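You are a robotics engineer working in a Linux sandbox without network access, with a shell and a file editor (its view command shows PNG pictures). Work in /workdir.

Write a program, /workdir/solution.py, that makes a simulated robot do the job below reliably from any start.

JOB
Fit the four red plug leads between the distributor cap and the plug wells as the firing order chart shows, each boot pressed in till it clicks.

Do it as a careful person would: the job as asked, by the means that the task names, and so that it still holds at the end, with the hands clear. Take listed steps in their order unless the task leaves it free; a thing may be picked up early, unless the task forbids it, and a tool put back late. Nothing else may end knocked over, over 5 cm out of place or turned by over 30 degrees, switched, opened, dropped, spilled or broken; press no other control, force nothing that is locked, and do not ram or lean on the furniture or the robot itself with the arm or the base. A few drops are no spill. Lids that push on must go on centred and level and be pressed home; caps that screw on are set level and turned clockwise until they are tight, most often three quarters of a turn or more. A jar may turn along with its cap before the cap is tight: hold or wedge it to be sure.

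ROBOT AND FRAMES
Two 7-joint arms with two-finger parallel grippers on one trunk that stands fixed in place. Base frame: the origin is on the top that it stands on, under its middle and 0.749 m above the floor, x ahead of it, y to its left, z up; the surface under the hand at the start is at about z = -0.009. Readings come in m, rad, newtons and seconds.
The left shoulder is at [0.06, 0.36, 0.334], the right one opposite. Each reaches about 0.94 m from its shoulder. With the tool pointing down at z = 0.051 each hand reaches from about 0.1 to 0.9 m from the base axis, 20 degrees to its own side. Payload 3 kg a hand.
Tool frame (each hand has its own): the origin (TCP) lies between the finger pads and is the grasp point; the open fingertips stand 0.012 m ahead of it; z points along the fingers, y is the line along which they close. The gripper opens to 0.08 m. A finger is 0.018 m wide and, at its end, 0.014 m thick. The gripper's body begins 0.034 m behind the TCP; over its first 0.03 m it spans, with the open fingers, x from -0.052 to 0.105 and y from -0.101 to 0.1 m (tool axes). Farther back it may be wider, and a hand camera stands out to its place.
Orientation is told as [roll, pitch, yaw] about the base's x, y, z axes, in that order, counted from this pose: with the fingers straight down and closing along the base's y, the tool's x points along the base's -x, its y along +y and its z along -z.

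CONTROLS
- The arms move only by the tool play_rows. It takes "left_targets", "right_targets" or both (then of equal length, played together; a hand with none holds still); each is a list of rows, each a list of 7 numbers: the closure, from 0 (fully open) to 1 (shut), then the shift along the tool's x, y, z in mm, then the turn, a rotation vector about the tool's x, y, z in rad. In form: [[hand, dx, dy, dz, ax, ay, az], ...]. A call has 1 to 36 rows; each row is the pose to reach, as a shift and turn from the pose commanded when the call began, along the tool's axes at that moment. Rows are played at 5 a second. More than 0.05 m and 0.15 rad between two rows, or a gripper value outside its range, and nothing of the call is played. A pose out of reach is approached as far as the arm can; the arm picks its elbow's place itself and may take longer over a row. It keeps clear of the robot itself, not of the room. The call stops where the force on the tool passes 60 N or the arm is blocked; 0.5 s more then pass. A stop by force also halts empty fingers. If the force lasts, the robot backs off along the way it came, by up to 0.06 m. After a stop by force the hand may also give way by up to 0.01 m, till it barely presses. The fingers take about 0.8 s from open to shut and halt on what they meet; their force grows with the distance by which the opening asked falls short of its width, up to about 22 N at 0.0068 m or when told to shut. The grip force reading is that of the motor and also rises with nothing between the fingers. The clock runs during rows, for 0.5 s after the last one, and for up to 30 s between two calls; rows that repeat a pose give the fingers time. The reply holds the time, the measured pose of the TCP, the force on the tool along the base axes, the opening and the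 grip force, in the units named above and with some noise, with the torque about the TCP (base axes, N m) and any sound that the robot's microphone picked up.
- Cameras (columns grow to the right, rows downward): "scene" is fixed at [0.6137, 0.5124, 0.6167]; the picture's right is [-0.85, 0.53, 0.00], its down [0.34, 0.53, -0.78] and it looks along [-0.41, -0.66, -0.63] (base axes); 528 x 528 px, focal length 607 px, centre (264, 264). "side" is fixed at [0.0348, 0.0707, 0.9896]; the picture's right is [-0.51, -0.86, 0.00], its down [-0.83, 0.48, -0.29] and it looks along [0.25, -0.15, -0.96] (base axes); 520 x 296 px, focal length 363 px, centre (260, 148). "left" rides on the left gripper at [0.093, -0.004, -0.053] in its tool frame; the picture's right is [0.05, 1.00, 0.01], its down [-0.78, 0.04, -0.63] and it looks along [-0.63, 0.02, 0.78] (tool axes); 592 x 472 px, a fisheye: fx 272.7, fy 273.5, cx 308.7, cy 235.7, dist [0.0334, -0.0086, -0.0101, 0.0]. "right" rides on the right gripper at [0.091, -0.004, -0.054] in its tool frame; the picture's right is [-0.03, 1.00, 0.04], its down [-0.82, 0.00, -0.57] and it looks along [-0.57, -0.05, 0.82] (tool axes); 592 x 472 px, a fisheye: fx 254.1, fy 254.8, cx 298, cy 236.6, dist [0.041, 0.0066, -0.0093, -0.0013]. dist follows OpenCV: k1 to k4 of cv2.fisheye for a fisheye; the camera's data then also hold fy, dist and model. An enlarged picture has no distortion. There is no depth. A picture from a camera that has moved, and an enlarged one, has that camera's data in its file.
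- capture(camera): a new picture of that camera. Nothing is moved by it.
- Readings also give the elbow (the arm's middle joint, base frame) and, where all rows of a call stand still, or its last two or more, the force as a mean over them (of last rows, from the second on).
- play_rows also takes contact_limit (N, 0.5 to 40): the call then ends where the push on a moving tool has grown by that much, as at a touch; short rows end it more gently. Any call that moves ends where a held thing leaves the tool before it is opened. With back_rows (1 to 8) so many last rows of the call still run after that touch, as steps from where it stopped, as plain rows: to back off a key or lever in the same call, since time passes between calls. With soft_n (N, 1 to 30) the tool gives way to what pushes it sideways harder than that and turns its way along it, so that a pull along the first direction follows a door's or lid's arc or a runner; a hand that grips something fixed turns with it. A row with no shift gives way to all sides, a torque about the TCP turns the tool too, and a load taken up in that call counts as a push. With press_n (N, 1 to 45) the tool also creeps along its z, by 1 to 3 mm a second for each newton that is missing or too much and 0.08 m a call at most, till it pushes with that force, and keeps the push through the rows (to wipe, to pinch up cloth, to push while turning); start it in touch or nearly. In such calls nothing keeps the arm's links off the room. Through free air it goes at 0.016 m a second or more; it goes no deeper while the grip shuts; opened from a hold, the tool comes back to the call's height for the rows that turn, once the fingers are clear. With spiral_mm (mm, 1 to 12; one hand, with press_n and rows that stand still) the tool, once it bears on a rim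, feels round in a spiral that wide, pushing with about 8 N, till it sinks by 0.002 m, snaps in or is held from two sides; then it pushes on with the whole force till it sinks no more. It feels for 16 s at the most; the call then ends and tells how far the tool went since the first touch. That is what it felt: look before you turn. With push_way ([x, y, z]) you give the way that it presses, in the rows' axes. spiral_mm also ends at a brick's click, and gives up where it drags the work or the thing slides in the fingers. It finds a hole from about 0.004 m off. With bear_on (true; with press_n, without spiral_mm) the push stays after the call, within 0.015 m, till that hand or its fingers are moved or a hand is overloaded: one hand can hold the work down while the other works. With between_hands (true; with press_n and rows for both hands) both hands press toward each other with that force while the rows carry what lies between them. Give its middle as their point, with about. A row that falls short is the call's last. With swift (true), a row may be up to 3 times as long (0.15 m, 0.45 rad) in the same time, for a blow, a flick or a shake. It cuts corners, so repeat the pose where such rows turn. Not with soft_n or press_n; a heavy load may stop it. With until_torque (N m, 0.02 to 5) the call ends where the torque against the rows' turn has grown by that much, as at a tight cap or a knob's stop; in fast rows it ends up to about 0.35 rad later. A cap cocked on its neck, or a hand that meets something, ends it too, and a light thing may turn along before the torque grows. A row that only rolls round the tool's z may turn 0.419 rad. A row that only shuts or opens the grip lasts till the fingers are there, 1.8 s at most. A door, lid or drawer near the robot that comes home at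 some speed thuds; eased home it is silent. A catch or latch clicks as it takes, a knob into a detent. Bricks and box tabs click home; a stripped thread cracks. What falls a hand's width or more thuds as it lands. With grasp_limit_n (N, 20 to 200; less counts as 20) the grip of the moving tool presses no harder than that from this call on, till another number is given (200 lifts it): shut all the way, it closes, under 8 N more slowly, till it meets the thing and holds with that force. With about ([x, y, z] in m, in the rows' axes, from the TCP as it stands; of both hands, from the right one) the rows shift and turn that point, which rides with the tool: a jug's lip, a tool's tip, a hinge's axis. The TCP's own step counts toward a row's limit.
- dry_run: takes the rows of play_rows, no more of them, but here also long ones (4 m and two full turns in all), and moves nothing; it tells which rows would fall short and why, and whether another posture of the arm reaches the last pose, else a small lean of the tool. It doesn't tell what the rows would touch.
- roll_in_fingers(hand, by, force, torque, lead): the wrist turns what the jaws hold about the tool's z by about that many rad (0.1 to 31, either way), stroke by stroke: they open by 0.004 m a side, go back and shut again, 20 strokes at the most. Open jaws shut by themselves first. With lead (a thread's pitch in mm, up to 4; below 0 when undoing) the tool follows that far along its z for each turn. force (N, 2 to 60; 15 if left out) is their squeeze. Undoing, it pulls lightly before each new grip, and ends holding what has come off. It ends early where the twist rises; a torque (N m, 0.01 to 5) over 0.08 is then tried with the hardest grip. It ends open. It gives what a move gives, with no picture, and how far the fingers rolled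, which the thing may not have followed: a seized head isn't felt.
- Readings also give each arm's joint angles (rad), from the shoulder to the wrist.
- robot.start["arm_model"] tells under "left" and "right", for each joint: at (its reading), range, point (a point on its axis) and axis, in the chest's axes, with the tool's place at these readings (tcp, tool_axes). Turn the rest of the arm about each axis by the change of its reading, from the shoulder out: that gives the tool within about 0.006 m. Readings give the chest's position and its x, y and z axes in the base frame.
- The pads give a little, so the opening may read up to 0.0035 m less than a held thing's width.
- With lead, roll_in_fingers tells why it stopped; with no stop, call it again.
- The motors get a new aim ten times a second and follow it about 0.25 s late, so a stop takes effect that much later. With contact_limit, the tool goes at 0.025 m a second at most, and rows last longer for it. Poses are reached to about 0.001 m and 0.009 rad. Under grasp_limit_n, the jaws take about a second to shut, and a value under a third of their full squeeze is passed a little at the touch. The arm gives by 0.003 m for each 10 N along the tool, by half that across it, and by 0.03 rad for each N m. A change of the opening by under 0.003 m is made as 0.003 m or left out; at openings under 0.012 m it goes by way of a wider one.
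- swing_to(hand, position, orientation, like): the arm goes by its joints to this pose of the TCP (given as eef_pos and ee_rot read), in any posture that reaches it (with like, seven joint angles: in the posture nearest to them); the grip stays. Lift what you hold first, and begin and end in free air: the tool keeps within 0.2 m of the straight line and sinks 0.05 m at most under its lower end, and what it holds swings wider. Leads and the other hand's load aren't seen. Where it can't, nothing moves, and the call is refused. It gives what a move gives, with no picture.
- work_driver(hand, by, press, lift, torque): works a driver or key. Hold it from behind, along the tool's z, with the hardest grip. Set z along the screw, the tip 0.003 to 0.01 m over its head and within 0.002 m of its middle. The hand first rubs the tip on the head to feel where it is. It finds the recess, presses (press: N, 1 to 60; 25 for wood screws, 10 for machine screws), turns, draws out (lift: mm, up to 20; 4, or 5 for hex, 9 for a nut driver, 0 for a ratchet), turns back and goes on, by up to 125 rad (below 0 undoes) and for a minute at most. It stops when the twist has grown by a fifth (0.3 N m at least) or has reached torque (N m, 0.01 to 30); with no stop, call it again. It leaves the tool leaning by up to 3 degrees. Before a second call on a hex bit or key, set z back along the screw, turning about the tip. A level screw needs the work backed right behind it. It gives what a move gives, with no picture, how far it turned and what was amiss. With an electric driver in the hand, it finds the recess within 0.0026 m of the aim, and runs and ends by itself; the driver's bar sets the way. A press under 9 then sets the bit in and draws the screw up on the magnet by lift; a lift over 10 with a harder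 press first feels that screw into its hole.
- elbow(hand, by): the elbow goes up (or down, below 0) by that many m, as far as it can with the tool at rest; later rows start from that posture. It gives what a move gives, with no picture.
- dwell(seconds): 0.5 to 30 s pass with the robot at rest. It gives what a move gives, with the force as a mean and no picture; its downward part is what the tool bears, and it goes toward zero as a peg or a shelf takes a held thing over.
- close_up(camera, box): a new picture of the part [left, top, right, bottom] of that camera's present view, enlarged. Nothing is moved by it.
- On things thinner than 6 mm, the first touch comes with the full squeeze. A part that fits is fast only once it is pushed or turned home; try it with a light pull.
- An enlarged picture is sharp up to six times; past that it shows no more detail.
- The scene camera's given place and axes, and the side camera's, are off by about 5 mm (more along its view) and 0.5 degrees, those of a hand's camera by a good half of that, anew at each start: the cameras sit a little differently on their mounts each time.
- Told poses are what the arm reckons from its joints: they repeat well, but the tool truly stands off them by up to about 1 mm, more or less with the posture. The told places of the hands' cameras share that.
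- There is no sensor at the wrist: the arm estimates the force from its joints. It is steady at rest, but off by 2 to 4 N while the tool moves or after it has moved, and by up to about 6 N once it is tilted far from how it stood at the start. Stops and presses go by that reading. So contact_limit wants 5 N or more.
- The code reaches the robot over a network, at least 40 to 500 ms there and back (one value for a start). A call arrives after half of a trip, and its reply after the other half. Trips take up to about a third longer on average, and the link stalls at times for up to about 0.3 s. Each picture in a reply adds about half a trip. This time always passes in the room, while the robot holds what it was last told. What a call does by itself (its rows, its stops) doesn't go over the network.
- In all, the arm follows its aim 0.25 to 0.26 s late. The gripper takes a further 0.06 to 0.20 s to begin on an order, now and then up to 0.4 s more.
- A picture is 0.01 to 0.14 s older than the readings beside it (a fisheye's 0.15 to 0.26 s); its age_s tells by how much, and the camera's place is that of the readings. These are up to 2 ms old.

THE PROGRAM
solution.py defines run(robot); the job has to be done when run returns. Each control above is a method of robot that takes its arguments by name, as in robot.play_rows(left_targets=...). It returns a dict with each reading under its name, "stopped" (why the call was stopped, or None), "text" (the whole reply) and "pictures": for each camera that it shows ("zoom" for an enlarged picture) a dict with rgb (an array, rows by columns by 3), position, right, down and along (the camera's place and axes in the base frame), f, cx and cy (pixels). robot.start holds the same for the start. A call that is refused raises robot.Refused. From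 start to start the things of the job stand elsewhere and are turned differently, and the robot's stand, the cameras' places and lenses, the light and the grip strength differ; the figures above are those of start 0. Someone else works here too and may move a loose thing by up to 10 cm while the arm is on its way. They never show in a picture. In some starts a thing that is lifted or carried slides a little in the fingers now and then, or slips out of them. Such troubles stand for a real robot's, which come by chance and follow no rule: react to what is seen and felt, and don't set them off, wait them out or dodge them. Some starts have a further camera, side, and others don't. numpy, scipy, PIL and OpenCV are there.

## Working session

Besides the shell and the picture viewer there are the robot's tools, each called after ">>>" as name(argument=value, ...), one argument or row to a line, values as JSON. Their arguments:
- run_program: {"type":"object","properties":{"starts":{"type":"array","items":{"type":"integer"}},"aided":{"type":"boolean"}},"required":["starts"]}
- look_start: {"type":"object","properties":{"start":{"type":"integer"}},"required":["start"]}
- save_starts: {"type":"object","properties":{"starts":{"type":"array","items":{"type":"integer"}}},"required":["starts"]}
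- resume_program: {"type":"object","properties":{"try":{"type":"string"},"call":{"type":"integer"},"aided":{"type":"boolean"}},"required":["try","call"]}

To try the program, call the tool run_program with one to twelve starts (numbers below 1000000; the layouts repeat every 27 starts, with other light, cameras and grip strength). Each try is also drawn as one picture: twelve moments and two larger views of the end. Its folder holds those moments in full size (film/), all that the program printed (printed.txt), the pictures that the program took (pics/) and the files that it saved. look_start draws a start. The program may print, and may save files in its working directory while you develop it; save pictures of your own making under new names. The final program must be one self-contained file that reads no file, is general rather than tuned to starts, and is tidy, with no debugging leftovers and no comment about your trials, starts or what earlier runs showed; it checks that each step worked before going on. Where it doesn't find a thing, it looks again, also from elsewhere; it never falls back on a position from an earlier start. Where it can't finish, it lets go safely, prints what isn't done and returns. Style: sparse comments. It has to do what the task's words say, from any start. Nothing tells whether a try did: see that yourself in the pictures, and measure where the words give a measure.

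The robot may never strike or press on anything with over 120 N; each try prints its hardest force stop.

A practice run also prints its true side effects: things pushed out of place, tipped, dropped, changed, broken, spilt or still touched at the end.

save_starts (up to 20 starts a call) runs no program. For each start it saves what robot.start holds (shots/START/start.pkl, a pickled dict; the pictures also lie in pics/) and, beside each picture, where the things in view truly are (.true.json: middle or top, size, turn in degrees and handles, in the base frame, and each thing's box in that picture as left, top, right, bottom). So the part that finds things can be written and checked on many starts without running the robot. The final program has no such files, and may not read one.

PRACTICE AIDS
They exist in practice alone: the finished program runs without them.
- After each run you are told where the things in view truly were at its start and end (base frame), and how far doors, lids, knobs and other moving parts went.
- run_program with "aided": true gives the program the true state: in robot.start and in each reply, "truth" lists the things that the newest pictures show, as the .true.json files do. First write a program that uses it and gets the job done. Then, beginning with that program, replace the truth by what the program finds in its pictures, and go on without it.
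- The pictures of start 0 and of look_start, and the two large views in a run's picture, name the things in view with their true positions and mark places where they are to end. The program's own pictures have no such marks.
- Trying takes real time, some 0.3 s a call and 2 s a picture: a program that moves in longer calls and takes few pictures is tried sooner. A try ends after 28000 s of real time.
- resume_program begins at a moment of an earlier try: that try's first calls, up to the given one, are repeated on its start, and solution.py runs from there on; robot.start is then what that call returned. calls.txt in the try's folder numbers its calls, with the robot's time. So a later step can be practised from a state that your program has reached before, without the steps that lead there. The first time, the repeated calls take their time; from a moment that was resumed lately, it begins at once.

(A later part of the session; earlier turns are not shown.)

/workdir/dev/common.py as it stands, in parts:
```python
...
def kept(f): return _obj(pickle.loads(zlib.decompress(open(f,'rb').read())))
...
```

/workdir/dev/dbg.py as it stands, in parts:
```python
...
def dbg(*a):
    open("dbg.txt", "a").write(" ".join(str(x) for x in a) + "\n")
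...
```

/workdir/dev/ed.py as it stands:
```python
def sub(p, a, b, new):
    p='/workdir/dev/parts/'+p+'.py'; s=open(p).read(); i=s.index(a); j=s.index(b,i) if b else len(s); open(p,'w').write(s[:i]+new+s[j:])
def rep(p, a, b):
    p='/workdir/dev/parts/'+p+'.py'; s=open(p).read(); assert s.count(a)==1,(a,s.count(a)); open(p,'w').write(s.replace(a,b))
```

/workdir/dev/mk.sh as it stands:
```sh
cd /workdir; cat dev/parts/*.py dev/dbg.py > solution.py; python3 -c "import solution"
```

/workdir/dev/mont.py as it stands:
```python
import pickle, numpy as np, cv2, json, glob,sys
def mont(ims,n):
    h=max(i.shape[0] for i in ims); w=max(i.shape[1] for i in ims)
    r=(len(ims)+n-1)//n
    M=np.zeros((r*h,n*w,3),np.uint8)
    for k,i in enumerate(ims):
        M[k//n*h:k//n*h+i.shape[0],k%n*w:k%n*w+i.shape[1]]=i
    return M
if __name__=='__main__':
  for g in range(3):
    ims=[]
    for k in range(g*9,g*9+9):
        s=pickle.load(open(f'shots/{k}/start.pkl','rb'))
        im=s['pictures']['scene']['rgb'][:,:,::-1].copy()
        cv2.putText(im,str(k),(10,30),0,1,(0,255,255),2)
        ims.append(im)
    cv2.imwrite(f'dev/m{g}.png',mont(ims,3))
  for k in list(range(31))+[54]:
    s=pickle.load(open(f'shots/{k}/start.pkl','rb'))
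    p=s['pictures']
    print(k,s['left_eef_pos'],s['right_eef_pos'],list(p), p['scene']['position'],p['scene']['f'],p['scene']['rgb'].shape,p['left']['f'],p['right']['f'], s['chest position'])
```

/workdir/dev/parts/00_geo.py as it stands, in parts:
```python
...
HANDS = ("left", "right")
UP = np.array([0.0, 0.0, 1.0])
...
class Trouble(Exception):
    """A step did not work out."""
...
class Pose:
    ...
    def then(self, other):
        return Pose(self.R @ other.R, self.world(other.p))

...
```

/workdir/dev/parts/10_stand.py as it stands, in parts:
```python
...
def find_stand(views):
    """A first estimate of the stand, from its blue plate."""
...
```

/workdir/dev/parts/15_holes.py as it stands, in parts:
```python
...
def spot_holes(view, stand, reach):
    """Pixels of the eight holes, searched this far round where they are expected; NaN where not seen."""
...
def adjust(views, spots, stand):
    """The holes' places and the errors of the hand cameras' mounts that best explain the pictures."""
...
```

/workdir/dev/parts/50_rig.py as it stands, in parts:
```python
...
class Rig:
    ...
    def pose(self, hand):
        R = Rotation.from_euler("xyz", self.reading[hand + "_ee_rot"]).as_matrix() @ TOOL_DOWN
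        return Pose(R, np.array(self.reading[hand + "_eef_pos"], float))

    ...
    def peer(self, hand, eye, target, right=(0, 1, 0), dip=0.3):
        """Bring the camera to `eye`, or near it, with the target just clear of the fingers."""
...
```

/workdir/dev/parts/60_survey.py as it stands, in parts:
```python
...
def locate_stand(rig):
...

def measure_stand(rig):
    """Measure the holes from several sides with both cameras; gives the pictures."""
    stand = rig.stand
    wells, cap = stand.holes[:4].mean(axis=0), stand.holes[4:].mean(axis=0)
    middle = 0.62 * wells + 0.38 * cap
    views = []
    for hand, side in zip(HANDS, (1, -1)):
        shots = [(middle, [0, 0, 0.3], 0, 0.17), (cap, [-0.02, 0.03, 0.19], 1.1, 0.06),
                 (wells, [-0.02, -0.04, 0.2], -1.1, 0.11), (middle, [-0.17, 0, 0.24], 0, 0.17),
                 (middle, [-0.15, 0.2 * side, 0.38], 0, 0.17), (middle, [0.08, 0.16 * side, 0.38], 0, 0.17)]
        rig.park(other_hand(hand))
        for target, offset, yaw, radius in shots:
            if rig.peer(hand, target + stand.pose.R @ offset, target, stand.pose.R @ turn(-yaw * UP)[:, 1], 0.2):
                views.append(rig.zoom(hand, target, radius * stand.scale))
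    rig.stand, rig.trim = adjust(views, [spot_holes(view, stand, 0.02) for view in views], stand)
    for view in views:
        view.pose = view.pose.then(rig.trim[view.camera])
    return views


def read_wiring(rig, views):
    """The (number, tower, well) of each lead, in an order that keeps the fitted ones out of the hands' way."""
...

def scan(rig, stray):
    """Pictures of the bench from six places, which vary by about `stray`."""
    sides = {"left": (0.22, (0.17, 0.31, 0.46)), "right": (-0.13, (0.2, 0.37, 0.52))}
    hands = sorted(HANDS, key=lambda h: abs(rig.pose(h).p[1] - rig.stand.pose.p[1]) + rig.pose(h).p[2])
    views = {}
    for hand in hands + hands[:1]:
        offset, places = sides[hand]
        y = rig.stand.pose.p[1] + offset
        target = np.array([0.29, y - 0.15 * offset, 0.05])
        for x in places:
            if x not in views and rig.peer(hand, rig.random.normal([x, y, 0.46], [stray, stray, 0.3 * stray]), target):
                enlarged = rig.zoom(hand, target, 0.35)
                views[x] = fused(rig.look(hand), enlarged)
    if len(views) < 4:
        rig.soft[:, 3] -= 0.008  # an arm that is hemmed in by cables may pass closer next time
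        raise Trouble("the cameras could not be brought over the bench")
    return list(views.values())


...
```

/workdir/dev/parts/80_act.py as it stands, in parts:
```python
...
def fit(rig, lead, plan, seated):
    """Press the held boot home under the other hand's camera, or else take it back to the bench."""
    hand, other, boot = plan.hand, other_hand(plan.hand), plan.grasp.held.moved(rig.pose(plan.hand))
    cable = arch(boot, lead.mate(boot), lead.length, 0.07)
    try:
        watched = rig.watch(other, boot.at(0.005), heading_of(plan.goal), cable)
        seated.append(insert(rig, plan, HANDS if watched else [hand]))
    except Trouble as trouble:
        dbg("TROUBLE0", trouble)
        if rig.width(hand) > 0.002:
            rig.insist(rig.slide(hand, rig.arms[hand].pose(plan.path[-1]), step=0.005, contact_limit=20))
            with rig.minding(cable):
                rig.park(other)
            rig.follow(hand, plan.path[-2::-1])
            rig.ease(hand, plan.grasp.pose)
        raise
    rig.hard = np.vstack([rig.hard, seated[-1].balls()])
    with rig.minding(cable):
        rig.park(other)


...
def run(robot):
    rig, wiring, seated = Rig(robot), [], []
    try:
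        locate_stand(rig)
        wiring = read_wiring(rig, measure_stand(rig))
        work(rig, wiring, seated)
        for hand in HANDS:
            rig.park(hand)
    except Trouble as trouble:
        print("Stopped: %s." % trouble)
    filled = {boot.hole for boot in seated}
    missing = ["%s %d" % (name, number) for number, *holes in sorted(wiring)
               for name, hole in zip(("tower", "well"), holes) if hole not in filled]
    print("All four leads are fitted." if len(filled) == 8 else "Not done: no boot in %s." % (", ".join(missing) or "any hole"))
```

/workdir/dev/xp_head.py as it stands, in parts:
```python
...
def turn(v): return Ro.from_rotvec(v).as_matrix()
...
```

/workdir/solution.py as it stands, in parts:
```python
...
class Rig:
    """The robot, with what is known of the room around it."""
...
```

```bash
cd /workdir && grep -l "no longer where" runs/*/dbg.txt | head; sed -n '1,/^class View/p' dev/parts/00_geo.py; sed -n '/^def spheres/,$p' dev/parts/00_geo.py; cat dev/parts/10_stand.py dev/parts/15_holes.py dev/parts/17_chart.py
```

```text
runs/025_start81/dbg.txt
"""Fit four plug leads between the distributor cap and the plug wells, as the chart shows."""
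import itertools
from contextlib import contextmanager
from dataclasses import dataclass, replace

import cv2
import numpy as np
from scipy import ndimage
from scipy.optimize import least_squares, linear_sum_assignment
from scipy.spatial import cKDTree
from scipy.spatial.transform import Rotation

HANDS = ("left", "right")
UP = np.array([0.0, 0.0, 1.0])
TOOL_DOWN = np.diag([-1.0, 1.0, -1.0])


class Trouble(Exception):
    """A step did not work out."""


def other_hand(hand):
    return HANDS[hand == "left"]


# ---------------------------------------------------------------- geometry

def norm(v):
    return np.sqrt(np.einsum("...i,...i", v, v))


def unit(v):
    v = np.asarray(v, float)
    return v / np.maximum(norm(v), 1e-12)[..., None]


def turn(vector):
    return Rotation.from_rotvec(vector).as_matrix()


def turn_of(matrix):
    return Rotation.from_matrix(matrix).as_rotvec()


def across(v, axis):
    return v - np.sum(v * axis, axis=-1)[..., None] * axis


def frame(z, x):
    z = unit(z)
    x = unit(across(np.asarray(x, float), z))
    return np.stack([x, np.cross(z, x), z], axis=-1)


def grid(*axes):
    return np.stack(np.meshgrid(*axes, indexing="ij"), axis=-1)


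@dataclass
class Pose:
    R: np.ndarray
    p: np.ndarray

    def world(self, points):
        return points @ self.R.T + self.p

    def local(self, points):
        return (points - self.p) @ self.R

    def shifted(self, by):
        return Pose(self.R, self.p + by)

    def then(self, other):
        return Pose(self.R @ other.R, self.world(other.p))

    def inverse(self):
        return Pose(self.R.T, -self.p @ self.R)

    def line_to(self, goal, step, angle):
        spin = turn_of(self.R.T @ goal.R)
        n = max(1, int(np.ceil(max(norm(goal.p - self.p) / step, norm(spin) / angle))))
        return [Pose(self.R @ turn(spin * k / n), self.p + (goal.p - self.p) * k / n) for k in range(1, n + 1)]


class View:
def spheres(points, radius):
    points = np.asarray(points, float).reshape(-1, 3)
    return np.column_stack([points, np.full(len(points), radius)])


def sphere_gap(points, balls, far=0.13):
    """Distance from points to the nearest of some spheres, up to `far`."""
    distance, index = cKDTree(balls[:, :3]).query(points, k=3, distance_upper_bound=far)
    return np.minimum(distance - np.append(balls[:, 3], 0)[index], far).min(axis=-1)


# ---------------------------------------------------------------- the engine stand

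def white_of(view):
    """Colour cast of a camera, from the brightest surfaces that it sees."""
    light = view.rgb.sum(axis=2)
    usable = view.rgb.max(axis=2) < 250
    pixels = view.rgb[usable & (light >= np.percentile(light[usable], 85))]
    return np.median(pixels / pixels.mean(axis=1)[:, None], axis=0)


# Proportions of the stand, for a plate of this length; the boots scale with it.
PLATE_LENGTH = 0.383
WELLS = np.array([[0, -0.0015 - 0.048 * k, 0.0615] for k in range(4)])
TOWERS = np.array([[x * 0.0208, 0.1043 + y * 0.0208, 0.0777] for x, y in ((-1, 1), (1, 1), (1, -1), (-1, -1))])


@dataclass
class Stand:
    """`holes` holds the wells, from the cap outward, then the towers, clockwise from above."""
    pose: Pose
    scale: float
    holes: np.ndarray

    @property
    def table(self):
        return self.pose.p[2]

    @property
    def back(self):
        return self.pose.R[:, 0]

    @classmethod
    def around(cls, holes):
        model = np.vstack([WELLS, TOWERS])
        a, b = (p[:, 0] + 1j * p[:, 1] for p in (model - model.mean(axis=0), holes - holes.mean(axis=0)))
        fit = np.vdot(a, b) / np.vdot(a, a)
        R = turn(UP * np.angle(fit))
        return cls(Pose(R, holes.mean(axis=0) - abs(fit) * R @ model.mean(axis=0)), abs(fit), holes)


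def find_stand(views):
    """A first estimate of the stand, from its blue plate."""
    cell = 0.002
    points = grid(np.arange(0.1, 0.75, cell), np.arange(-0.7, 0.7, cell), [0.0])[:, :, 0]
    votes = 0
    for view in views:
        c = view.colours(points)
        votes = votes + ramp((c[..., 2] - c[..., :2].max(axis=-1)) / (c[..., 2] + 10), 0.1, 0.2)
    blue = ndimage.binary_opening(votes > 1.3, iterations=1)
    labels, count = ndimage.label(ndimage.binary_dilation(blue, iterations=8))
    for k in np.argsort(-ndimage.sum(blue, labels, range(1, count + 1)))[:3] + 1:
        corners = cv2.boxPoints(cv2.minAreaRect(points[blue & (labels == k)][:, :2].astype(np.float32))).astype(float)
        short, long = sorted([corners[1] - corners[0], corners[2] - corners[1]], key=norm)
        if 0.08 < norm(short) < 0.2 and 0.3 < norm(long) < 0.55:
            back = np.append(short * np.sign(short[0]), 0)
            pose, scale = Pose(frame(UP, back), np.append(corners.mean(axis=0), -0.007)), norm(long) / PLATE_LENGTH
            return Stand(pose, scale, pose.world(np.vstack([WELLS, TOWERS]) * scale))
    return None


def ring_mean(image, inner, outer):
    """Mean of a picture over a ring around each cell; radii in cells."""
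    reach = np.arange(-int(outer + 1), int(outer + 1) + 1)
    radius = norm(grid(reach, reach))
    kernel = np.clip(outer - radius + 0.5, 0, 1) * np.clip(radius - inner + 0.5, 0, 1)
    return cv2.filter2D(np.asarray(image, np.float32), -1, (kernel / kernel.sum()).astype(np.float32))


def spot_holes(view, stand, reach):
    """Pixels of the eight holes, searched this far round where they are expected; NaN where not seen."""
    cell = 0.0004
    mm = 0.001 * stand.scale / cell
    pixels = np.full((8, 2), np.nan)
    for first in (0, 4):
        expected = stand.pose.local(stand.holes[first:first + 4])
        low, high = expected.min(axis=0) - reach - 0.025, expected.max(axis=0) + reach + 0.025
        level = expected[:, 2].mean()
        c = view.colours(stand.pose.world(grid(*map(np.arange, low[:2], high[:2], [cell] * 2), [level])[:, :, 0]))
        light = c.max(axis=-1)
        if np.mean(light > 0) < 0.6:
            continue
        bright = np.percentile(light[light > 0], 70)
        dark = 1 - (ramp(light, 0.35 * bright, 0.7 * bright) if first == 0 else ramp(light, 15, 0.6 * bright))
        radius, rim = (13 * mm, 16 * mm) if first == 0 else (3.5 * mm, 6 * mm)
        score = ring_mean(dark, radius - 4 * mm, radius) - ring_mean(dark, radius, rim)
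        cells = np.round((expected[:, :2] - low[:2]) / cell).astype(int)
        n, slack = int(reach / cell), int(0.005 / cell)
        loose = ndimage.maximum_filter(score, slack) + 0.2 * score
        together = sum(loose[i - n:i + n + 1, j - n:j + n + 1] for i, j in cells)
        cells += np.array(np.unravel_index(together.argmax(), together.shape)) - n
        for k, (i, j) in enumerate(cells):
            patch = score[i - slack:i + slack + 1, j - slack:j + slack + 1]
            if patch.max() > 0.55:
                peak = np.array(ndimage.center_of_mass(np.maximum(patch - 0.75 * patch.max(), 0)))
                place = np.append(low[:2] + (peak + [i, j] - slack) * cell, level)
                pixels[first + k] = view.project(stand.pose.world(place))
    pixels[~view.shows(np.nan_to_num(pixels), 25)] = np.nan
    return pixels


def adjust(views, spots, stand):
    """The holes' places and the errors of the hand cameras' mounts that best explain the pictures."""
    spread = np.concatenate([np.full(24, 0.05), np.tile([0.006, 0.006, 0.006, 0.003, 0.003, 0.005], 2),
                             np.tile([0.0008] * 3 + [0.0004] * 3, len(views))])
    seen = np.isfinite(np.array(spots)[..., 0])

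    def unpack(x):
        x = x * spread
        errors = [Pose(R, p) for R, p in zip(turn(x[24:].reshape(-1, 6)[:, :3]), x[24:].reshape(-1, 6)[:, 3:])]
        return stand.holes + x[:24].reshape(8, 3), dict(zip(HANDS, errors)), errors[2:]

    def misfit(x):
        holes, trim, sags = unpack(x)
        moved = [view.pose.world(view.pose.then(trim[view.camera]).then(sag).local(holes))
                 for view, sag in zip(views, sags)]
        return np.nan_to_num([(v.project(p) - pixels) / v.f / 0.0008 for v, p, pixels in zip(views, moved, spots)])

    x, weight = np.zeros(len(spread)), np.ones(seen.shape)
    for _ in range(4):
        x = least_squares(lambda x: np.append(misfit(x) * weight[..., None], x), x).x
        weight = 1 / np.hypot(1, norm(misfit(x)) / 2)
    dbg(np.where(seen, norm(misfit(x)), np.nan).round(1), (x * spread)[24:36], np.abs(x[36:]).max())
    if np.sum(seen & (weight > 0.5), axis=0).min() < 3:
        raise Trouble("the holes were not seen well enough")
    holes, trim, _ = unpack(x)
    return Stand.around(holes), trim


# ---------------------------------------------------------------- the chart and the labels

NUMERALS = ([(8, 6), (24, 0), (24, 60), (8, 60), (40, 60)],
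            [(6, 4), (22, 0), (36, 5), (39, 16), (34, 29), (6, 55), (6, 60), (40, 60)],
            [(8, 2), (26, 0), (38, 10), (33, 25), (17, 28), (34, 32), (40, 46), (28, 60), (6, 58)],
            [(35, 60), (35, 0), (29, 0), (3, 39), (3, 45), (45, 45)])


def glyph(ink):
    """The main blot of ink, centred and brought to one height."""
    labels, count = ndimage.label(ink)
    if not count:
        return np.zeros(32 * 32)
    blot = labels == 1 + np.argmax(ndimage.sum(ink, labels, range(1, count + 1)))
    x, y, width, height = cv2.boundingRect(blot.astype(np.uint8))
    steps = np.linspace(-0.6, 0.6, 32) * height
    shape = blur(sample(np.float32(blot), grid(steps, steps)[..., ::-1] + [x + width / 2, y + height / 2]), 1.5)
    return unit((shape - shape.mean()).ravel())


def read_numbers(patches):
    """Which of the numbers 1 to 4 each upright patch shows; None if they are not legible."""
    patterns = [glyph(cv2.polylines(np.zeros((100, 100), np.uint8), [np.array(strokes) + 10], False, 1, 12))
                for strokes in NUMERALS]
    likeness = np.array([glyph(patch < 0.6 * np.percentile(patch, 80)) for patch in patches]) @ np.transpose(patterns)
    rows, columns = linear_sum_assignment(-likeness)
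    dbg(likeness[rows, columns].round(2), np.sort(likeness, axis=1)[:, -2].round(2))
    return (columns + 1).tolist() if likeness[rows, columns].min() > 0.7 else None


def read_chart(view):
    """The numbers on the chart's drawing of the cap, clockwise; None if it is not in view."""
    r, g, b = np.moveaxis(blur(view.rgb, 0.7), -1, 0)
    outlines, tree = cv2.findContours(np.uint8((r > 1.35 * g) | (r + g + b < 300)), cv2.RETR_CCOMP, cv2.CHAIN_APPROX_NONE)
    areas = np.array([cv2.contourArea(line) for line in outlines])
    for disc in np.flatnonzero(areas > 1200):
        circles = np.flatnonzero((tree[0, :, 3] == disc) & (areas > 0.05 * areas[disc]) & (areas < 0.2 * areas[disc]))
        if len(circles) != 4:
            continue
        centres = np.array([cv2.fitEllipse(outlines[k])[0] for k in circles])
        middle = centres.mean(axis=0)
        upward = view.project(view.pose.p + view.rays(middle) + 0.01 * UP) - middle
        clockwise = np.argsort(np.angle(((centres - middle) @ [1, 1j]) / (upward @ [1, 1j])) % (2 * np.pi))
        corners = np.float32([[1, -1], [1, 1], [-1, 1], [-1, -1]])
        warp = cv2.getPerspectiveTransform(corners, np.float32(centres[clockwise]))
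        window = grid(np.linspace(-0.56, 0.56, 48), np.linspace(-0.42, 0.42, 36))[..., ::-1]
        numbers = read_numbers([sample(g, cv2.perspectiveTransform(window + corner, warp)) for corner in corners])
        if numbers:
            return numbers
    return None


def read_wells(views, stand):
    window = grid(np.linspace(-0.0152, -0.0268, 48), np.linspace(0.005, -0.005, 42), [0])[:, :, 0] * stand.scale
    labels = [well + window @ stand.pose.R.T for well in stand.holes[:4]]
    for view in views:
        numbers = read_numbers([view.colours(label)[..., 1] for label in labels])
        if numbers:
            return numbers
    raise Trouble("the wells' numbers are not legible")


def ringed_tower(views, stand):
    """Which tower has the white ring that marks number 1."""
    angles = np.linspace(0, 2 * np.pi, 24, endpoint=False)
    ring = stand.scale * np.column_stack([0.0093 * np.cos(angles), 0.0093 * np.sin(angles), 0 * angles - 0.015])
    whiteness = sum(view.colours(stand.holes[4:, None] + ring).min(axis=-1).mean(axis=1) for view in views
                    if view.shows(view.project(stand.holes[4:]), 20).all())
    dbg(whiteness)
    return int(np.argmax(whiteness))
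```

```bash
cd /workdir && python3 - <<'E'
import glob,re,numpy as np
R=[];L=[]
for f in sorted(glob.glob('runs/*/dbg.txt')):
    t=open(f).read().split('\nCHECK')[0].split('\n')
    for l in t:
        m=re.fullmatch(r'\[\s*([\d.]+)\s+([\d.]+)\s+([\d.]+)\s+([\d.]+)\s*\]',l)
        if m: v=np.sort([float(x) for x in m.groups()]); R.append(v[-1]/v[-2])
        m=re.fullmatch(r'\[([^\]]*)\] \[([^\]]*)\]',l)
        if m: L.append((min(map(float,m[1].split())),max(map(float,m[2].split()))))
print(len(R),np.sort(R)[:8].round(2)); L=np.array(L); print(len(L),np.sort(L[:,0])[:10],np.sort(L[:,1])[-10:])
E
sed -n '/^class Arm/,/def body/p' dev/parts/40_arm.py | head -60; head -12 dev/parts/40_arm.py; sed -n '1,/^def robot_distance/p;/^def backdrop/,$p' dev/parts/45_room.py
```

```text
42 [2.7  2.98 3.2  3.23 3.25 3.26 3.27 3.29]
84 [0.76 0.89 0.89 0.9  0.9  0.9  0.9  0.9  0.91 0.91] [0.82 0.82 0.82 0.82 0.83 0.83 0.83 0.83 0.83 0.83]
class Arm:
    """Kinematics of one arm, for many postures at once."""

    def __init__(self, model, chest):
        self.at = np.array(model["at"])
        self.low, self.high = np.array(model["range"]).T
        self.points = chest.world(np.array(model["point"]))
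        self.axes = unit(np.array(model["axis"]) @ chest.R.T)
        self.tool = chest.then(Pose(turn(turn_of(np.array(model["tool_axes"]).T)), np.array(model["tcp"])))
        self.skews = [np.cross(np.eye(3), axis) for axis in self.axes]
        self.inward = -np.sign(self.points[0, 1])

    def forward(self, q):
        """Tool rotations, tool places, joint places and joint axes."""
        change = np.atleast_2d(q) - self.at
        R, t = np.tile(np.eye(3), (len(change), 1, 1)), np.zeros((len(change), 3))
        points, axes = [], []
        for point, axis, K, a in zip(self.points, self.axes, self.skews, change.T[:, :, None, None]):
            points.append(R @ point + t)
            axes.append(R @ axis)
            R = R @ (np.eye(3) + np.sin(a) * K + (1 - np.cos(a)) * (K @ K))
            t = points[-1] - R @ point
        return R @ self.tool.R, R @ self.tool.p + t, np.stack(points, 1), np.stack(axes, 1)

    def pose(self, q):
        R, p, _, _ = self.forward(q)
        return Pose(R[0], p[0])

    def solve(self, goal_R, goal_p, seeds, rounds=30):
        """Postures near the seeds that reach the goals, and which of them do."""
        q = np.clip(np.atleast_2d(seeds), self.low + 0.06, self.high - 0.06)
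        goal_R, goal_p = np.broadcast_to(goal_R, (len(q), 3, 3)), np.broadcast_to(goal_p, (len(q), 3))
        done = np.zeros(len(q), bool)
        for _ in range(rounds):
            todo = np.flatnonzero(~done)
            if not len(todo):
                break
            R, p, points, axes = self.forward(q[todo])
            twist = turn_of(goal_R[todo] @ R.transpose(0, 2, 1))
            error = np.hstack([goal_p[todo] - p, 0.3 * twist])
            done[todo] = norm(error) < 3e-4
            Jt = np.concatenate([np.cross(axes, p[:, None] - points), 0.3 * axes], axis=2)
            step = (Jt @ np.linalg.solve(Jt.transpose(0, 2, 1) @ Jt + 2e-4 * np.eye(6), error[..., None]))[..., 0]
            step /= np.maximum(1, np.abs(step).max(axis=1) / 0.4)[:, None]
            q[todo] = np.clip(q[todo] + step, self.low + 0.06, self.high - 0.06)
        return q, done

    def strain(self, q):
        """How awkward postures are: near the joints' ends, or twisted."""
        room = np.minimum(q - self.low, self.high - q)
        twist = 0.15 * q[..., 2] ** 2 + 0.04 * q[..., 4] ** 2 + 0.05 * q[..., 0] ** 2
        return twist + np.sum(np.maximum(0, 1 - room / 0.3) ** 2, axis=-1) * 2 + 2 * ramp(q[..., 5], 0.55, 0.15)

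    def body(self, q, hand):


# ---------------------------------------------------------------- arm model

def finger_spheres(opening):
    pad = spheres(grid([-0.005, 0.005], [0.004, 0.0105], [-0.003, 0.008]), 0.0045)
    shank = spheres([[0, 0.014, -0.014], [0, 0.017, -0.027]], 0.01)
    one = np.vstack([pad, shank]) + [0, opening / 2, 0, 0]
    return np.vstack([one, one * [1, -1, 1, 1]])


def hand_spheres(lens):


# ---------------------------------------------------------------- obstacles

def box_distance(points, low, high):
    d = np.maximum(np.array(low) - points, points - np.array(high))
    return norm(np.maximum(d, 0)) + np.minimum(d.max(axis=-1), 0)


def post_distance(points, centre, radius, top):
    d = np.stack([norm(points[..., :2] - centre) - radius, points[..., 2] - top], axis=-1)
    return norm(np.maximum(d, 0)) + np.minimum(d.max(axis=-1), 0)


def robot_distance(points, shoulders):
def backdrop_distance(points, stand):
    """Distance to the chart behind the stand and to the things on the bench beyond its far end."""
    p = stand.pose.local(points)
    return np.minimum(np.maximum(0.93 * (0.075 * stand.scale - p[..., 0]) + 0.36 * p[..., 2], p[..., 2] - 0.3),
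                      np.maximum(p[..., 1] + 0.455, p[..., 2] - 0.16))
```

```bash
cd /workdir && python3 - <<'E'
exec(open('dev/ed.py').read())
rep('17_chart','.min() > 0.7 else None','.min() > 0.8 else None')
rep('17_chart','''    dbg(whiteness)
''','''    dbg(whiteness)
    if np.sum(whiteness > 0.7 * np.max(whiteness)) != 1:
        raise Trouble("the ring that marks tower 1 was not seen")
''')
rep('60_survey','def measure_stand(rig):\n    """Measure the holes from several sides with both cameras; gives the pictures."""',
    'def measure_stand(rig, stray):\n    """Measure the holes with both cameras from several places, which vary by about `stray`; gives the pictures."""')
rep('60_survey','''            if rig.peer(hand, target + stand.pose.R @ offset, target, stand.pose.R @ turn(-yaw * UP)[:, 1], 0.2):
''','''            eye = target + stand.pose.R @ rig.random.normal(offset, [stray, stray, 0])
            if rig.peer(hand, eye, target, stand.pose.R @ turn(-yaw * UP)[:, 1], 0.2):
''')
rep('60_survey','''    rig.stand, rig.trim = adjust(views, [spot_holes(view, stand, 0.02) for view in views], stand)
    for view in views:
        view.pose = view.pose.then(rig.trim[view.camera])
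''','''    if len(views) < 3:
        raise Trouble("the cameras could not be brought over the stand")
    rig.stand, trim = adjust(views, [spot_holes(view, stand, 0.02) for view in views], stand)
    rig.trim = {hand: rig.trim[hand].then(trim[hand]) for hand in HANDS}
    for view in views:
        view.pose = view.pose.then(trim[view.camera])
''')
rep('60_survey','def scan(rig, stray):','''def survey(rig):
    """Find and measure the stand; gives the wiring that its chart asks for."""
    locate_stand(rig)
    for stray in (0, 0.02, 0.03):
        try:
            return read_wiring(rig, measure_stand(rig, stray))
        except Trouble as trouble:
            print("Looking again: %s." % trouble)
            rig.stand = find_stand(scan(rig, stray)) or rig.stand
    raise Trouble("the stand and its chart were not made out")


def scan(rig, stray):''')
rep('80_act','''        locate_stand(rig)
        wiring = read_wiring(rig, measure_stand(rig))
''','''        wiring = survey(rig)
''')
rep('80_act','''        except Trouble as trouble:
            dbg("TROUBLE", trouble)''','''        except (Trouble, rig.robot.Refused) as trouble:
            dbg("TROUBLE", trouble)''')
rep('80_act','''    except Trouble as trouble:
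        print("Stopped''','''    except (Trouble, robot.Refused) as trouble:
        print("Stopped''')
E
cat > dev/f4.py <<'E'
exec(open('/workdir/dev/common.py').read())
for d in sorted(glob.glob('runs/03*'))[:8]:
    o=kept(d+'/scan00.bin'); S=find_stand(o['views']); print(d, S and (1000*np.abs(S.holes-o['stand'].holes).max(axis=0)).round())
E
python3 dev/f4.py; grep -l -E '^\[[^]]*0\.76[^]]*\] \[' runs/*/dbg.txt | head -3 | while read f; do echo $f; grep -E '^\[[^]]*\] \[' $f | head -3; done
```

```text
runs/033_start137 [1. 2. 1.]
runs/033_start162 [1. 2. 2.]
runs/033_start20 [1. 3. 0.]
runs/033_start65 [0. 2. 1.]
runs/033_start73 [1. 4. 1.]
runs/033_start81 [2. 2. 2.]
runs/034_start136 [1. 4. 3.]
runs/034_start138 [0. 2. 4.]
runs/023_start62/dbg.txt
[0.98 0.96 0.99 0.93] [0.6  0.75 0.71 0.83]
[0.9  0.76 0.86 0.84] [0.61 0.57 0.72 0.59]
```

```bash
cd /workdir && cat dev/parts/*.py > solution.py && cat >> solution.py <<'E'

def dbg(*a):
    if len(a) == 2: print(*a)
_rw = read_wiring; _n = []
def read_wiring(rig, views):
    w = _rw(rig, views); print(w, (rig.stand.holes[[0, 3, 5]] * 1000).round(1).tolist(), [(rig.trim[h].p * 1000).round(1).tolist() for h in HANDS]); _n.append(1)
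    if len(_n) < 2: raise Trouble("test")
    return w
def run(robot):
    survey(Rig(robot))
E
```

```text
(no output)
```

>>> run_program(
  starts=[62],
  aided=true,
)

```text
start 62: the program ran to its end; ended at 111 s after 84 calls; force stops 0; side effects: none; picture: runs/035_start62/film.png
truly, at the start (base frame, m): plug lead middle [0.185, 0.114, 0.003]; short lead boot middle [0.202, 0.333, 0.006], turned -4.0 degrees; long lead boot middle [0.167, -0.118, 0.008], turned -4.0 degrees; plug lead middle [0.235, 0.026, 0.003]; short lead boot middle [0.209, 0.243, 0.006], turned 7.0 degrees; long lead boot middle [0.263, -0.206, 0.008], turned 7.0 degrees; plug lead middle [0.296, 0.025, 0.003]; short lead boot middle [0.27, 0.242, 0.006], turned 7.0 degrees; long lead boot middle [0.323, -0.206, 0.008], turned 7.0 degrees; plug lead middle [0.352, 0.061, 0.003]; short lead boot middle [0.327, 0.279, 0.006], turned 7.0 degrees; long lead boot middle [0.379, -0.17, 0.008], turned 7.0 degrees; shimmed tappet middle [0.531, -0.284, 0.011], turned -77.0 degrees; firing order chart middle [0.62, 0.154, 0.14], turned -77.0 degrees; shimmed tappet middle [0.497, -0.367, 0.011], turned -23.0 degrees; shimmed tappet middle [0.386, -0.353, 0.011], turned -109.0 degrees
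truly, at the end (base frame, m): plug lead middle [0.185, 0.114, 0.003]; short lead boot middle [0.202, 0.333, 0.006], turned -4.0 degrees; long lead boot middle [0.167, -0.118, 0.008], turned -4.0 degrees; plug lead middle [0.235, 0.026, 0.003]; short lead boot middle [0.209, 0.243, 0.006], turned 7.0 degrees; long lead boot middle [0.263, -0.206, 0.008], turned 7.0 degrees; plug lead middle [0.296, 0.025, 0.003]; short lead boot middle [0.27, 0.242, 0.006], turned 7.0 degrees; long lead boot middle [0.323, -0.206, 0.008], turned 7.0 degrees; plug lead middle [0.352, 0.061, 0.003]; short lead boot middle [0.327, 0.279, 0.006], turned 7.0 degrees; long lead boot middle [0.379, -0.17, 0.008], turned 7.0 degrees; firing order chart middle [0.62, 0.154, 0.14], turned -77.0 degrees
[0.98 0.97 0.98 0.95] [0.62 0.75 0.71 0.82]
[0.93 0.83 0.83 0.82] [0.63 0.62 0.7  0.63]
[(3, 5, 2), (4, 6, 3), (1, 4, 0), (2, 7, 1)] [[431.2, 44.5, 63.2], [449.2, -110.2, 63.4], [437.5, 183.1, 80.8]] [[0.0, -1.6, 3.5], [-1.1, -1.2, -1.3]]
Looking again: test.
[0.99 0.96 0.99 0.95] [0.64 0.75 0.7  0.82]
[0.96 0.93 0.91 0.93] [0.68 0.7  0.77 0.59]
[(3, 5, 2), (4, 6, 3), (1, 4, 0), (2, 7, 1)] [[431.3, 44.4, 62.8], [449.3, -110.3, 63.0], [437.7, 182.8, 80.5]] [[-0.2, -1.9, 4.0], [-0.8, -1.3, -0.7]]
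```

```bash
cd /workdir && rm -rf runs/035_* runs/021_*; sh dev/mk.sh
```

```text
(no output)
```

>>> run_program(
  starts=[142,143,144,145,146,147],
  aided=true,
)

```text
start 142: the program ran to its end; ended at 1244 s after 649 calls; force stops 0; side effects: none; picture: runs/036_start142/film.png
truly, at the start (base frame, m): plug lead middle [0.151, -0.048, 0.002]; short lead boot middle [0.142, 0.17, 0.004], turned 2.0 degrees; long lead boot middle [0.159, -0.278, 0.006], turned 2.0 degrees; plug lead middle [0.202, 0.005, 0.002]; short lead boot middle [0.2, 0.222, 0.004], turned 0.0 degrees; long lead boot middle [0.202, -0.226, 0.006], turned 0.0 degrees; plug lead middle [0.244, -0.003, 0.002]; short lead boot middle [0.242, 0.214, 0.004], turned 0.0 degrees; long lead boot middle [0.245, -0.234, 0.006], turned 0.0 degrees; plug lead middle [0.299, 0.068, 0.002]; short lead boot middle [0.285, 0.285, 0.004], turned 3.0 degrees; long lead boot middle [0.311, -0.162, 0.006], turned 3.0 degrees; firing order chart middle [0.565, -0.09, 0.133], turned -88.0 degrees; shimmed tappet middle [0.428, -0.357, 0.01], turned -82.0 degrees; shimmed tappet middle [0.37, -0.373, 0.01], turned -145.0 degrees; camshaft middle [0.351, -0.49, 0.036], turned -180.0 degrees
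truly, at the end (base frame, m): plug lead middle [0.392, -0.03, 0.184]; short lead boot middle [0.4, 0.087, 0.086], turned 58.0 degrees; long lead boot middle [0.38, -0.145, 0.063], turned -179.0 degrees; plug lead middle [0.377, 0.061, 0.192]; short lead boot middle [0.358, 0.129, 0.086], turned -46.0 degrees; long lead boot middle [0.379, 0.001, 0.063], turned 139.0 degrees; plug lead middle [0.364, 0.021, 0.193]; short lead boot middle [0.358, 0.087, 0.087], turned 54.0 degrees; long lead boot middle [0.38, -0.048, 0.063], turned 10.0 degrees; plug lead middle [0.397, 0.014, 0.185]; short lead boot middle [0.4, 0.129, 0.086], turned 58.0 degrees; long lead boot middle [0.38, -0.096, 0.063], turned -170.0 degrees; camshaft middle [0.351, -0.49, 0.036], turned -180.0 degrees
Looking again: the boot cannot be brought upright over its hole.
All four leads are fitted.

start 143: the program ran to its end; ended at 1282 s after 623 calls; force stops 0; side effects: none; picture: runs/036_start143/film.png
truly, at the start (base frame, m): plug lead middle [0.185, 0.114, 0.003]; short lead boot middle [0.202, 0.333, 0.006], turned -4.0 degrees; long lead boot middle [0.167, -0.118, 0.008], turned -4.0 degrees; plug lead middle [0.235, 0.026, 0.003]; short lead boot middle [0.209, 0.243, 0.006], turned 7.0 degrees; long lead boot middle [0.263, -0.206, 0.008], turned 7.0 degrees; plug lead middle [0.296, 0.025, 0.003]; short lead boot middle [0.27, 0.242, 0.006], turned 7.0 degrees; long lead boot middle [0.323, -0.206, 0.008], turned 7.0 degrees; plug lead middle [0.352, 0.061, 0.003]; short lead boot middle [0.327, 0.279, 0.006], turned 7.0 degrees; long lead boot middle [0.379, -0.17, 0.008], turned 7.0 degrees; firing order chart middle [0.62, 0.154, 0.14], turned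 -77.0 degrees; shimmed tappet middle [0.531, -0.284, 0.011], turned -77.0 degrees; shimmed tappet middle [0.497, -0.367, 0.011], turned -23.0 degrees; camshaft middle [0.459, -0.446, 0.039], turned -173.0 degrees
truly, at the end (base frame, m): plug lead middle [0.421, 0.059, 0.201]; short lead boot middle [0.398, 0.133, 0.093], turned 57.0 degrees; long lead boot middle [0.437, -0.007, 0.068], turned 134.0 degrees; plug lead middle [0.417, 0.11, 0.2]; short lead boot middle [0.392, 0.178, 0.093], turned 65.0 degrees; long lead boot middle [0.431, 0.044, 0.068], turned 174.0 degrees; plug lead middle [0.447, 0.009, 0.187]; short lead boot middle [0.442, 0.138, 0.093], turned 57.0 degrees; long lead boot middle [0.449, -0.11, 0.068], turned 154.0 degrees; plug lead middle [0.447, 0.06, 0.19]; short lead boot middle [0.437, 0.183, 0.093], turned -41.0 degrees; long lead boot middle [0.443, -0.059, 0.068], turned -94.0 degrees; camshaft middle [0.459, -0.446, 0.039], turned -173.0 degrees
All four leads are fitted.

start 144: the program ran to its end; ended at 1222 s after 607 calls; force stops 0; side effects: none; picture: runs/036_start144/film.png
truly, at the start (base frame, m): plug lead middle [0.177, 0.082, -0.004]; short lead boot middle [0.167, 0.301, -0.002], turned 2.0 degrees; long lead boot middle [0.187, -0.15, 0.001], turned 2.0 degrees; plug lead middle [0.218, 0.105, -0.002]; short lead boot middle [0.216, 0.324, -0.002], turned -2.0 degrees; long lead boot middle [0.228, -0.128, 0.001], turned -176.0 degrees; plug lead middle [0.259, -0.014, -0.004]; short lead boot middle [0.278, 0.205, -0.002], turned -5.0 degrees; long lead boot middle [0.239, -0.245, 0.001], turned -4.0 degrees; plug lead middle [0.334, 0.091, -0.004]; short lead boot middle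 [0.333, 0.31, -0.002], turned 0.0 degrees; long lead boot middle [0.334, -0.142, 0.001], turned 0.0 degrees; firing order chart middle [0.633, -0.001, 0.123], turned -91.0 degrees; shimmed tappet middle [0.536, -0.324, 0.003], turned -108.0 degrees; shimmed tappet middle [0.495, -0.37, 0.003], turned -56.0 degrees; shimmed tappet middle [0.379, -0.335, 0.003], turned -51.0 degrees
truly, at the end (base frame, m): plug lead middle [0.42, 0.034, 0.194]; short lead boot middle [0.4, 0.107, 0.086], turned 10.0 degrees; long lead boot middle [0.434, -0.033, 0.06], turned -151.0 degrees; plug lead middle [0.413, 0.082, 0.194]; short lead boot middle [0.396, 0.152, 0.085], turned 154.0 degrees; long lead boot middle [0.429, 0.018, 0.06], turned 35.0 degrees; plug lead middle [0.444, -0.017, 0.179]; short lead boot middle [0.444, 0.11, 0.085], turned 55.0 degrees; long lead boot middle [0.442, -0.136, 0.06], turned 133.0 degrees; plug lead middle [0.446, 0.033, 0.182]; short lead boot middle [0.441, 0.155, 0.085], turned -42.0 degrees; long lead boot middle [0.438, -0.084, 0.06], turned -106.0 degrees; camshaft middle [0.438, -0.473, 0.028], turned -175.0 degrees
All four leads are fitted.

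start 145: the program ran to its end; ended at 1317 s after 648 calls; force stops 0; side effects: none; picture: runs/036_start145/film.png
truly, at the start (base frame, m): plug lead middle [0.178, 0.276, -0.001]; short lead boot middle [0.18, 0.493, 0.002], turned -1.0 degrees; long lead boot middle [0.175, 0.045, 0.004], turned -1.0 degrees; plug lead middle [0.247, 0.254, -0.001]; short lead boot middle [0.27, 0.47, 0.002], turned -6.0 degrees; long lead boot middle [0.221, 0.025, 0.004], turned -6.0 degrees; plug lead middle [0.288, 0.081, 0.002]; short lead boot middle [0.287, 0.296, 0.003], turned 174.0 degrees; long lead boot middle [0.359, -0.133, 0.005], turned 29.0 degrees; plug lead middle [0.338, 0.265, -0.001]; short lead boot middle [0.369, 0.481, 0.002], turned -6.0 degrees; long lead boot middle [0.302, 0.038, 0.004], turned -7.0 degrees; firing order chart middle [0.626, 0.11, 0.137], turned -96.0 degrees; shimmed tappet middle [0.433, -0.124, 0.007], turned -42.0 degrees; shimmed tappet middle [0.352, -0.167, 0.007], turned -97.0 degrees
truly, at the end (base frame, m): plug lead middle [0.423, 0.291, 0.193]; short lead boot middle [0.416, 0.361, 0.085], turned -39.0 degrees; long lead boot middle [0.423, 0.23, 0.06], turned -164.0 degrees; plug lead middle [0.422, 0.246, 0.19]; short lead boot middle [0.412, 0.318, 0.084], turned -52.0 degrees; long lead boot middle [0.418, 0.181, 0.06], turned 151.0 degrees; plug lead middle [0.437, 0.24, 0.183]; short lead boot middle [0.458, 0.355, 0.084], turned -129.0 degrees; long lead boot middle [0.413, 0.133, 0.061], turned -118.0 degrees; plug lead middle [0.435, 0.196, 0.183]; short lead boot middle [0.453, 0.313, 0.084], turned -39.0 degrees; long lead boot middle [0.407, 0.084, 0.062], turned -153.0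 degrees; cam bearing cap middle [0.279, -0.675, 0.004], turned -92.0 degrees; cylinder head leaflet middle [0.592, -0.508, 0.127], turned -96.0 degrees
Looking again: the boot cannot be brought upright over its hole.
Looking again: the fingers did not close on the lead.
All four leads are fitted.

start 146: the program ran to its end; ended at 1126 s after 575 calls; force stops 0; side effects: none; picture: runs/036_start146/film.png
truly, at the start (base frame, m): plug lead middle [0.187, 0.056, 0.001]; short lead boot middle [0.258, 0.262, 0.0], turned -17.0 degrees; long lead boot middle [0.086, -0.15, 0.002], turned 153.0 degrees; plug lead middle [0.169, -0.046, -0.002]; short lead boot middle [0.171, 0.172, 0.0], turned -3.0 degrees; long lead boot middle [0.171, -0.277, 0.002], turned 0.0 degrees; plug lead middle [0.241, -0.07, -0.002]; short lead boot middle [0.259, 0.147, 0.0], turned -5.0 degrees; long lead boot middle [0.221, -0.3, 0.002], turned -5.0 degrees; plug lead middle [0.29, -0.018, -0.002]; short lead boot middle [0.305, 0.199, 0.0], turned -4.0 degrees; long lead boot middle [0.272, -0.248, 0.002], turned -4.0 degrees; firing order chart middle [0.587, -0.027, 0.119], turned -101.0 degrees; shimmed tappet middle [0.424, -0.483, 0.005], turned -138.0 degrees; camshaft middle [0.307, -0.548, 0.035], turned 173.0 degrees
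truly, at the end (base frame, m): plug lead middle [0.394, -0.007, 0.189]; short lead boot middle [0.386, 0.066, 0.084], turned 7.0 degrees; long lead boot middle [0.392, -0.064, 0.059], turned 5.0 degrees; plug lead middle [0.379, -0.045, 0.189]; short lead boot middle [0.381, 0.024, 0.082], turned 5.0 degrees; long lead boot middle [0.386, -0.113, 0.059], turned 61.0 degrees; plug lead middle [0.398, -0.1, 0.178]; short lead boot middle [0.423, 0.02, 0.082], turned 12.0 degrees; long lead boot middle [0.375, -0.21, 0.059], turned 132.0 degrees; plug lead middle [0.409, -0.053, 0.181]; short lead boot middle [0.428, 0.061, 0.082], turned -54.0 degrees; long lead boot middle [0.381, -0.161, 0.059], turned -118.0 degrees; camshaft middle [0.307, -0.548, 0.035], turned 173.0 degrees
All four leads are fitted.

start 147: the program ran to its end; ended at 1143 s after 566 calls; force stops 1, the hardest at 67 N; side effects: none; picture: runs/036_start147/film.png
truly, at the start (base frame, m): plug lead middle [0.22, 0.092, -0.002]; short lead boot middle [0.288, 0.302, 0.002], turned -18.0 degrees; long lead boot middle [0.141, -0.13, 0.004], turned -20.0 degrees; plug lead middle [0.257, -0.003, -0.002]; short lead boot middle [0.272, 0.217, 0.002], turned -3.0 degrees; long lead boot middle [0.235, -0.238, 0.004], turned -6.0 degrees; plug lead middle [0.304, -0.015, -0.002]; short lead boot middle [0.327, 0.204, 0.002], turned -6.0 degrees; long lead boot middle [0.279, -0.249, 0.004], turned -6.0 degrees; plug lead middle [0.361, -0.036, -0.002]; short lead boot middle [0.389, 0.183, 0.002], turned -7.0 degrees; long lead boot middle [0.331, -0.27, 0.004], turned -7.0 degrees; firing order chart middle [0.671, -0.111, 0.116], turned -97.0 degrees; shimmed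 tappet middle [0.425, -0.383, 0.007], turned -69.0 degrees; shimmed tappet middle [0.35, -0.375, 0.007], turned -125.0 degrees
truly, at the end (base frame, m): plug lead middle [0.45, -0.065, 0.187]; short lead boot middle [0.474, 0.068, 0.095], turned 44.0 degrees; long lead boot middle [0.422, -0.191, 0.068], turned 94.0 degrees; plug lead middle [0.441, 0.044, 0.202]; short lead boot middle [0.431, 0.122, 0.094], turned -40.0 degrees; long lead boot middle [0.44, -0.026, 0.068], turned -176.0 degrees; plug lead middle [0.46, -0.018, 0.188]; short lead boot middle [0.479, 0.116, 0.094], turned -29.0 degrees; long lead boot middle [0.428, -0.136, 0.068], turned 164.0 degrees; plug lead middle [0.434, -0.006, 0.204]; short lead boot middle [0.426, 0.074, 0.094], turned 10.0 degrees; long lead boot middle [0.434, -0.081, 0.068], turned -131.0 degrees; camshaft middle [0.359, -0.511, 0.034], turned 174.0 degrees
All four leads are fitted.
```

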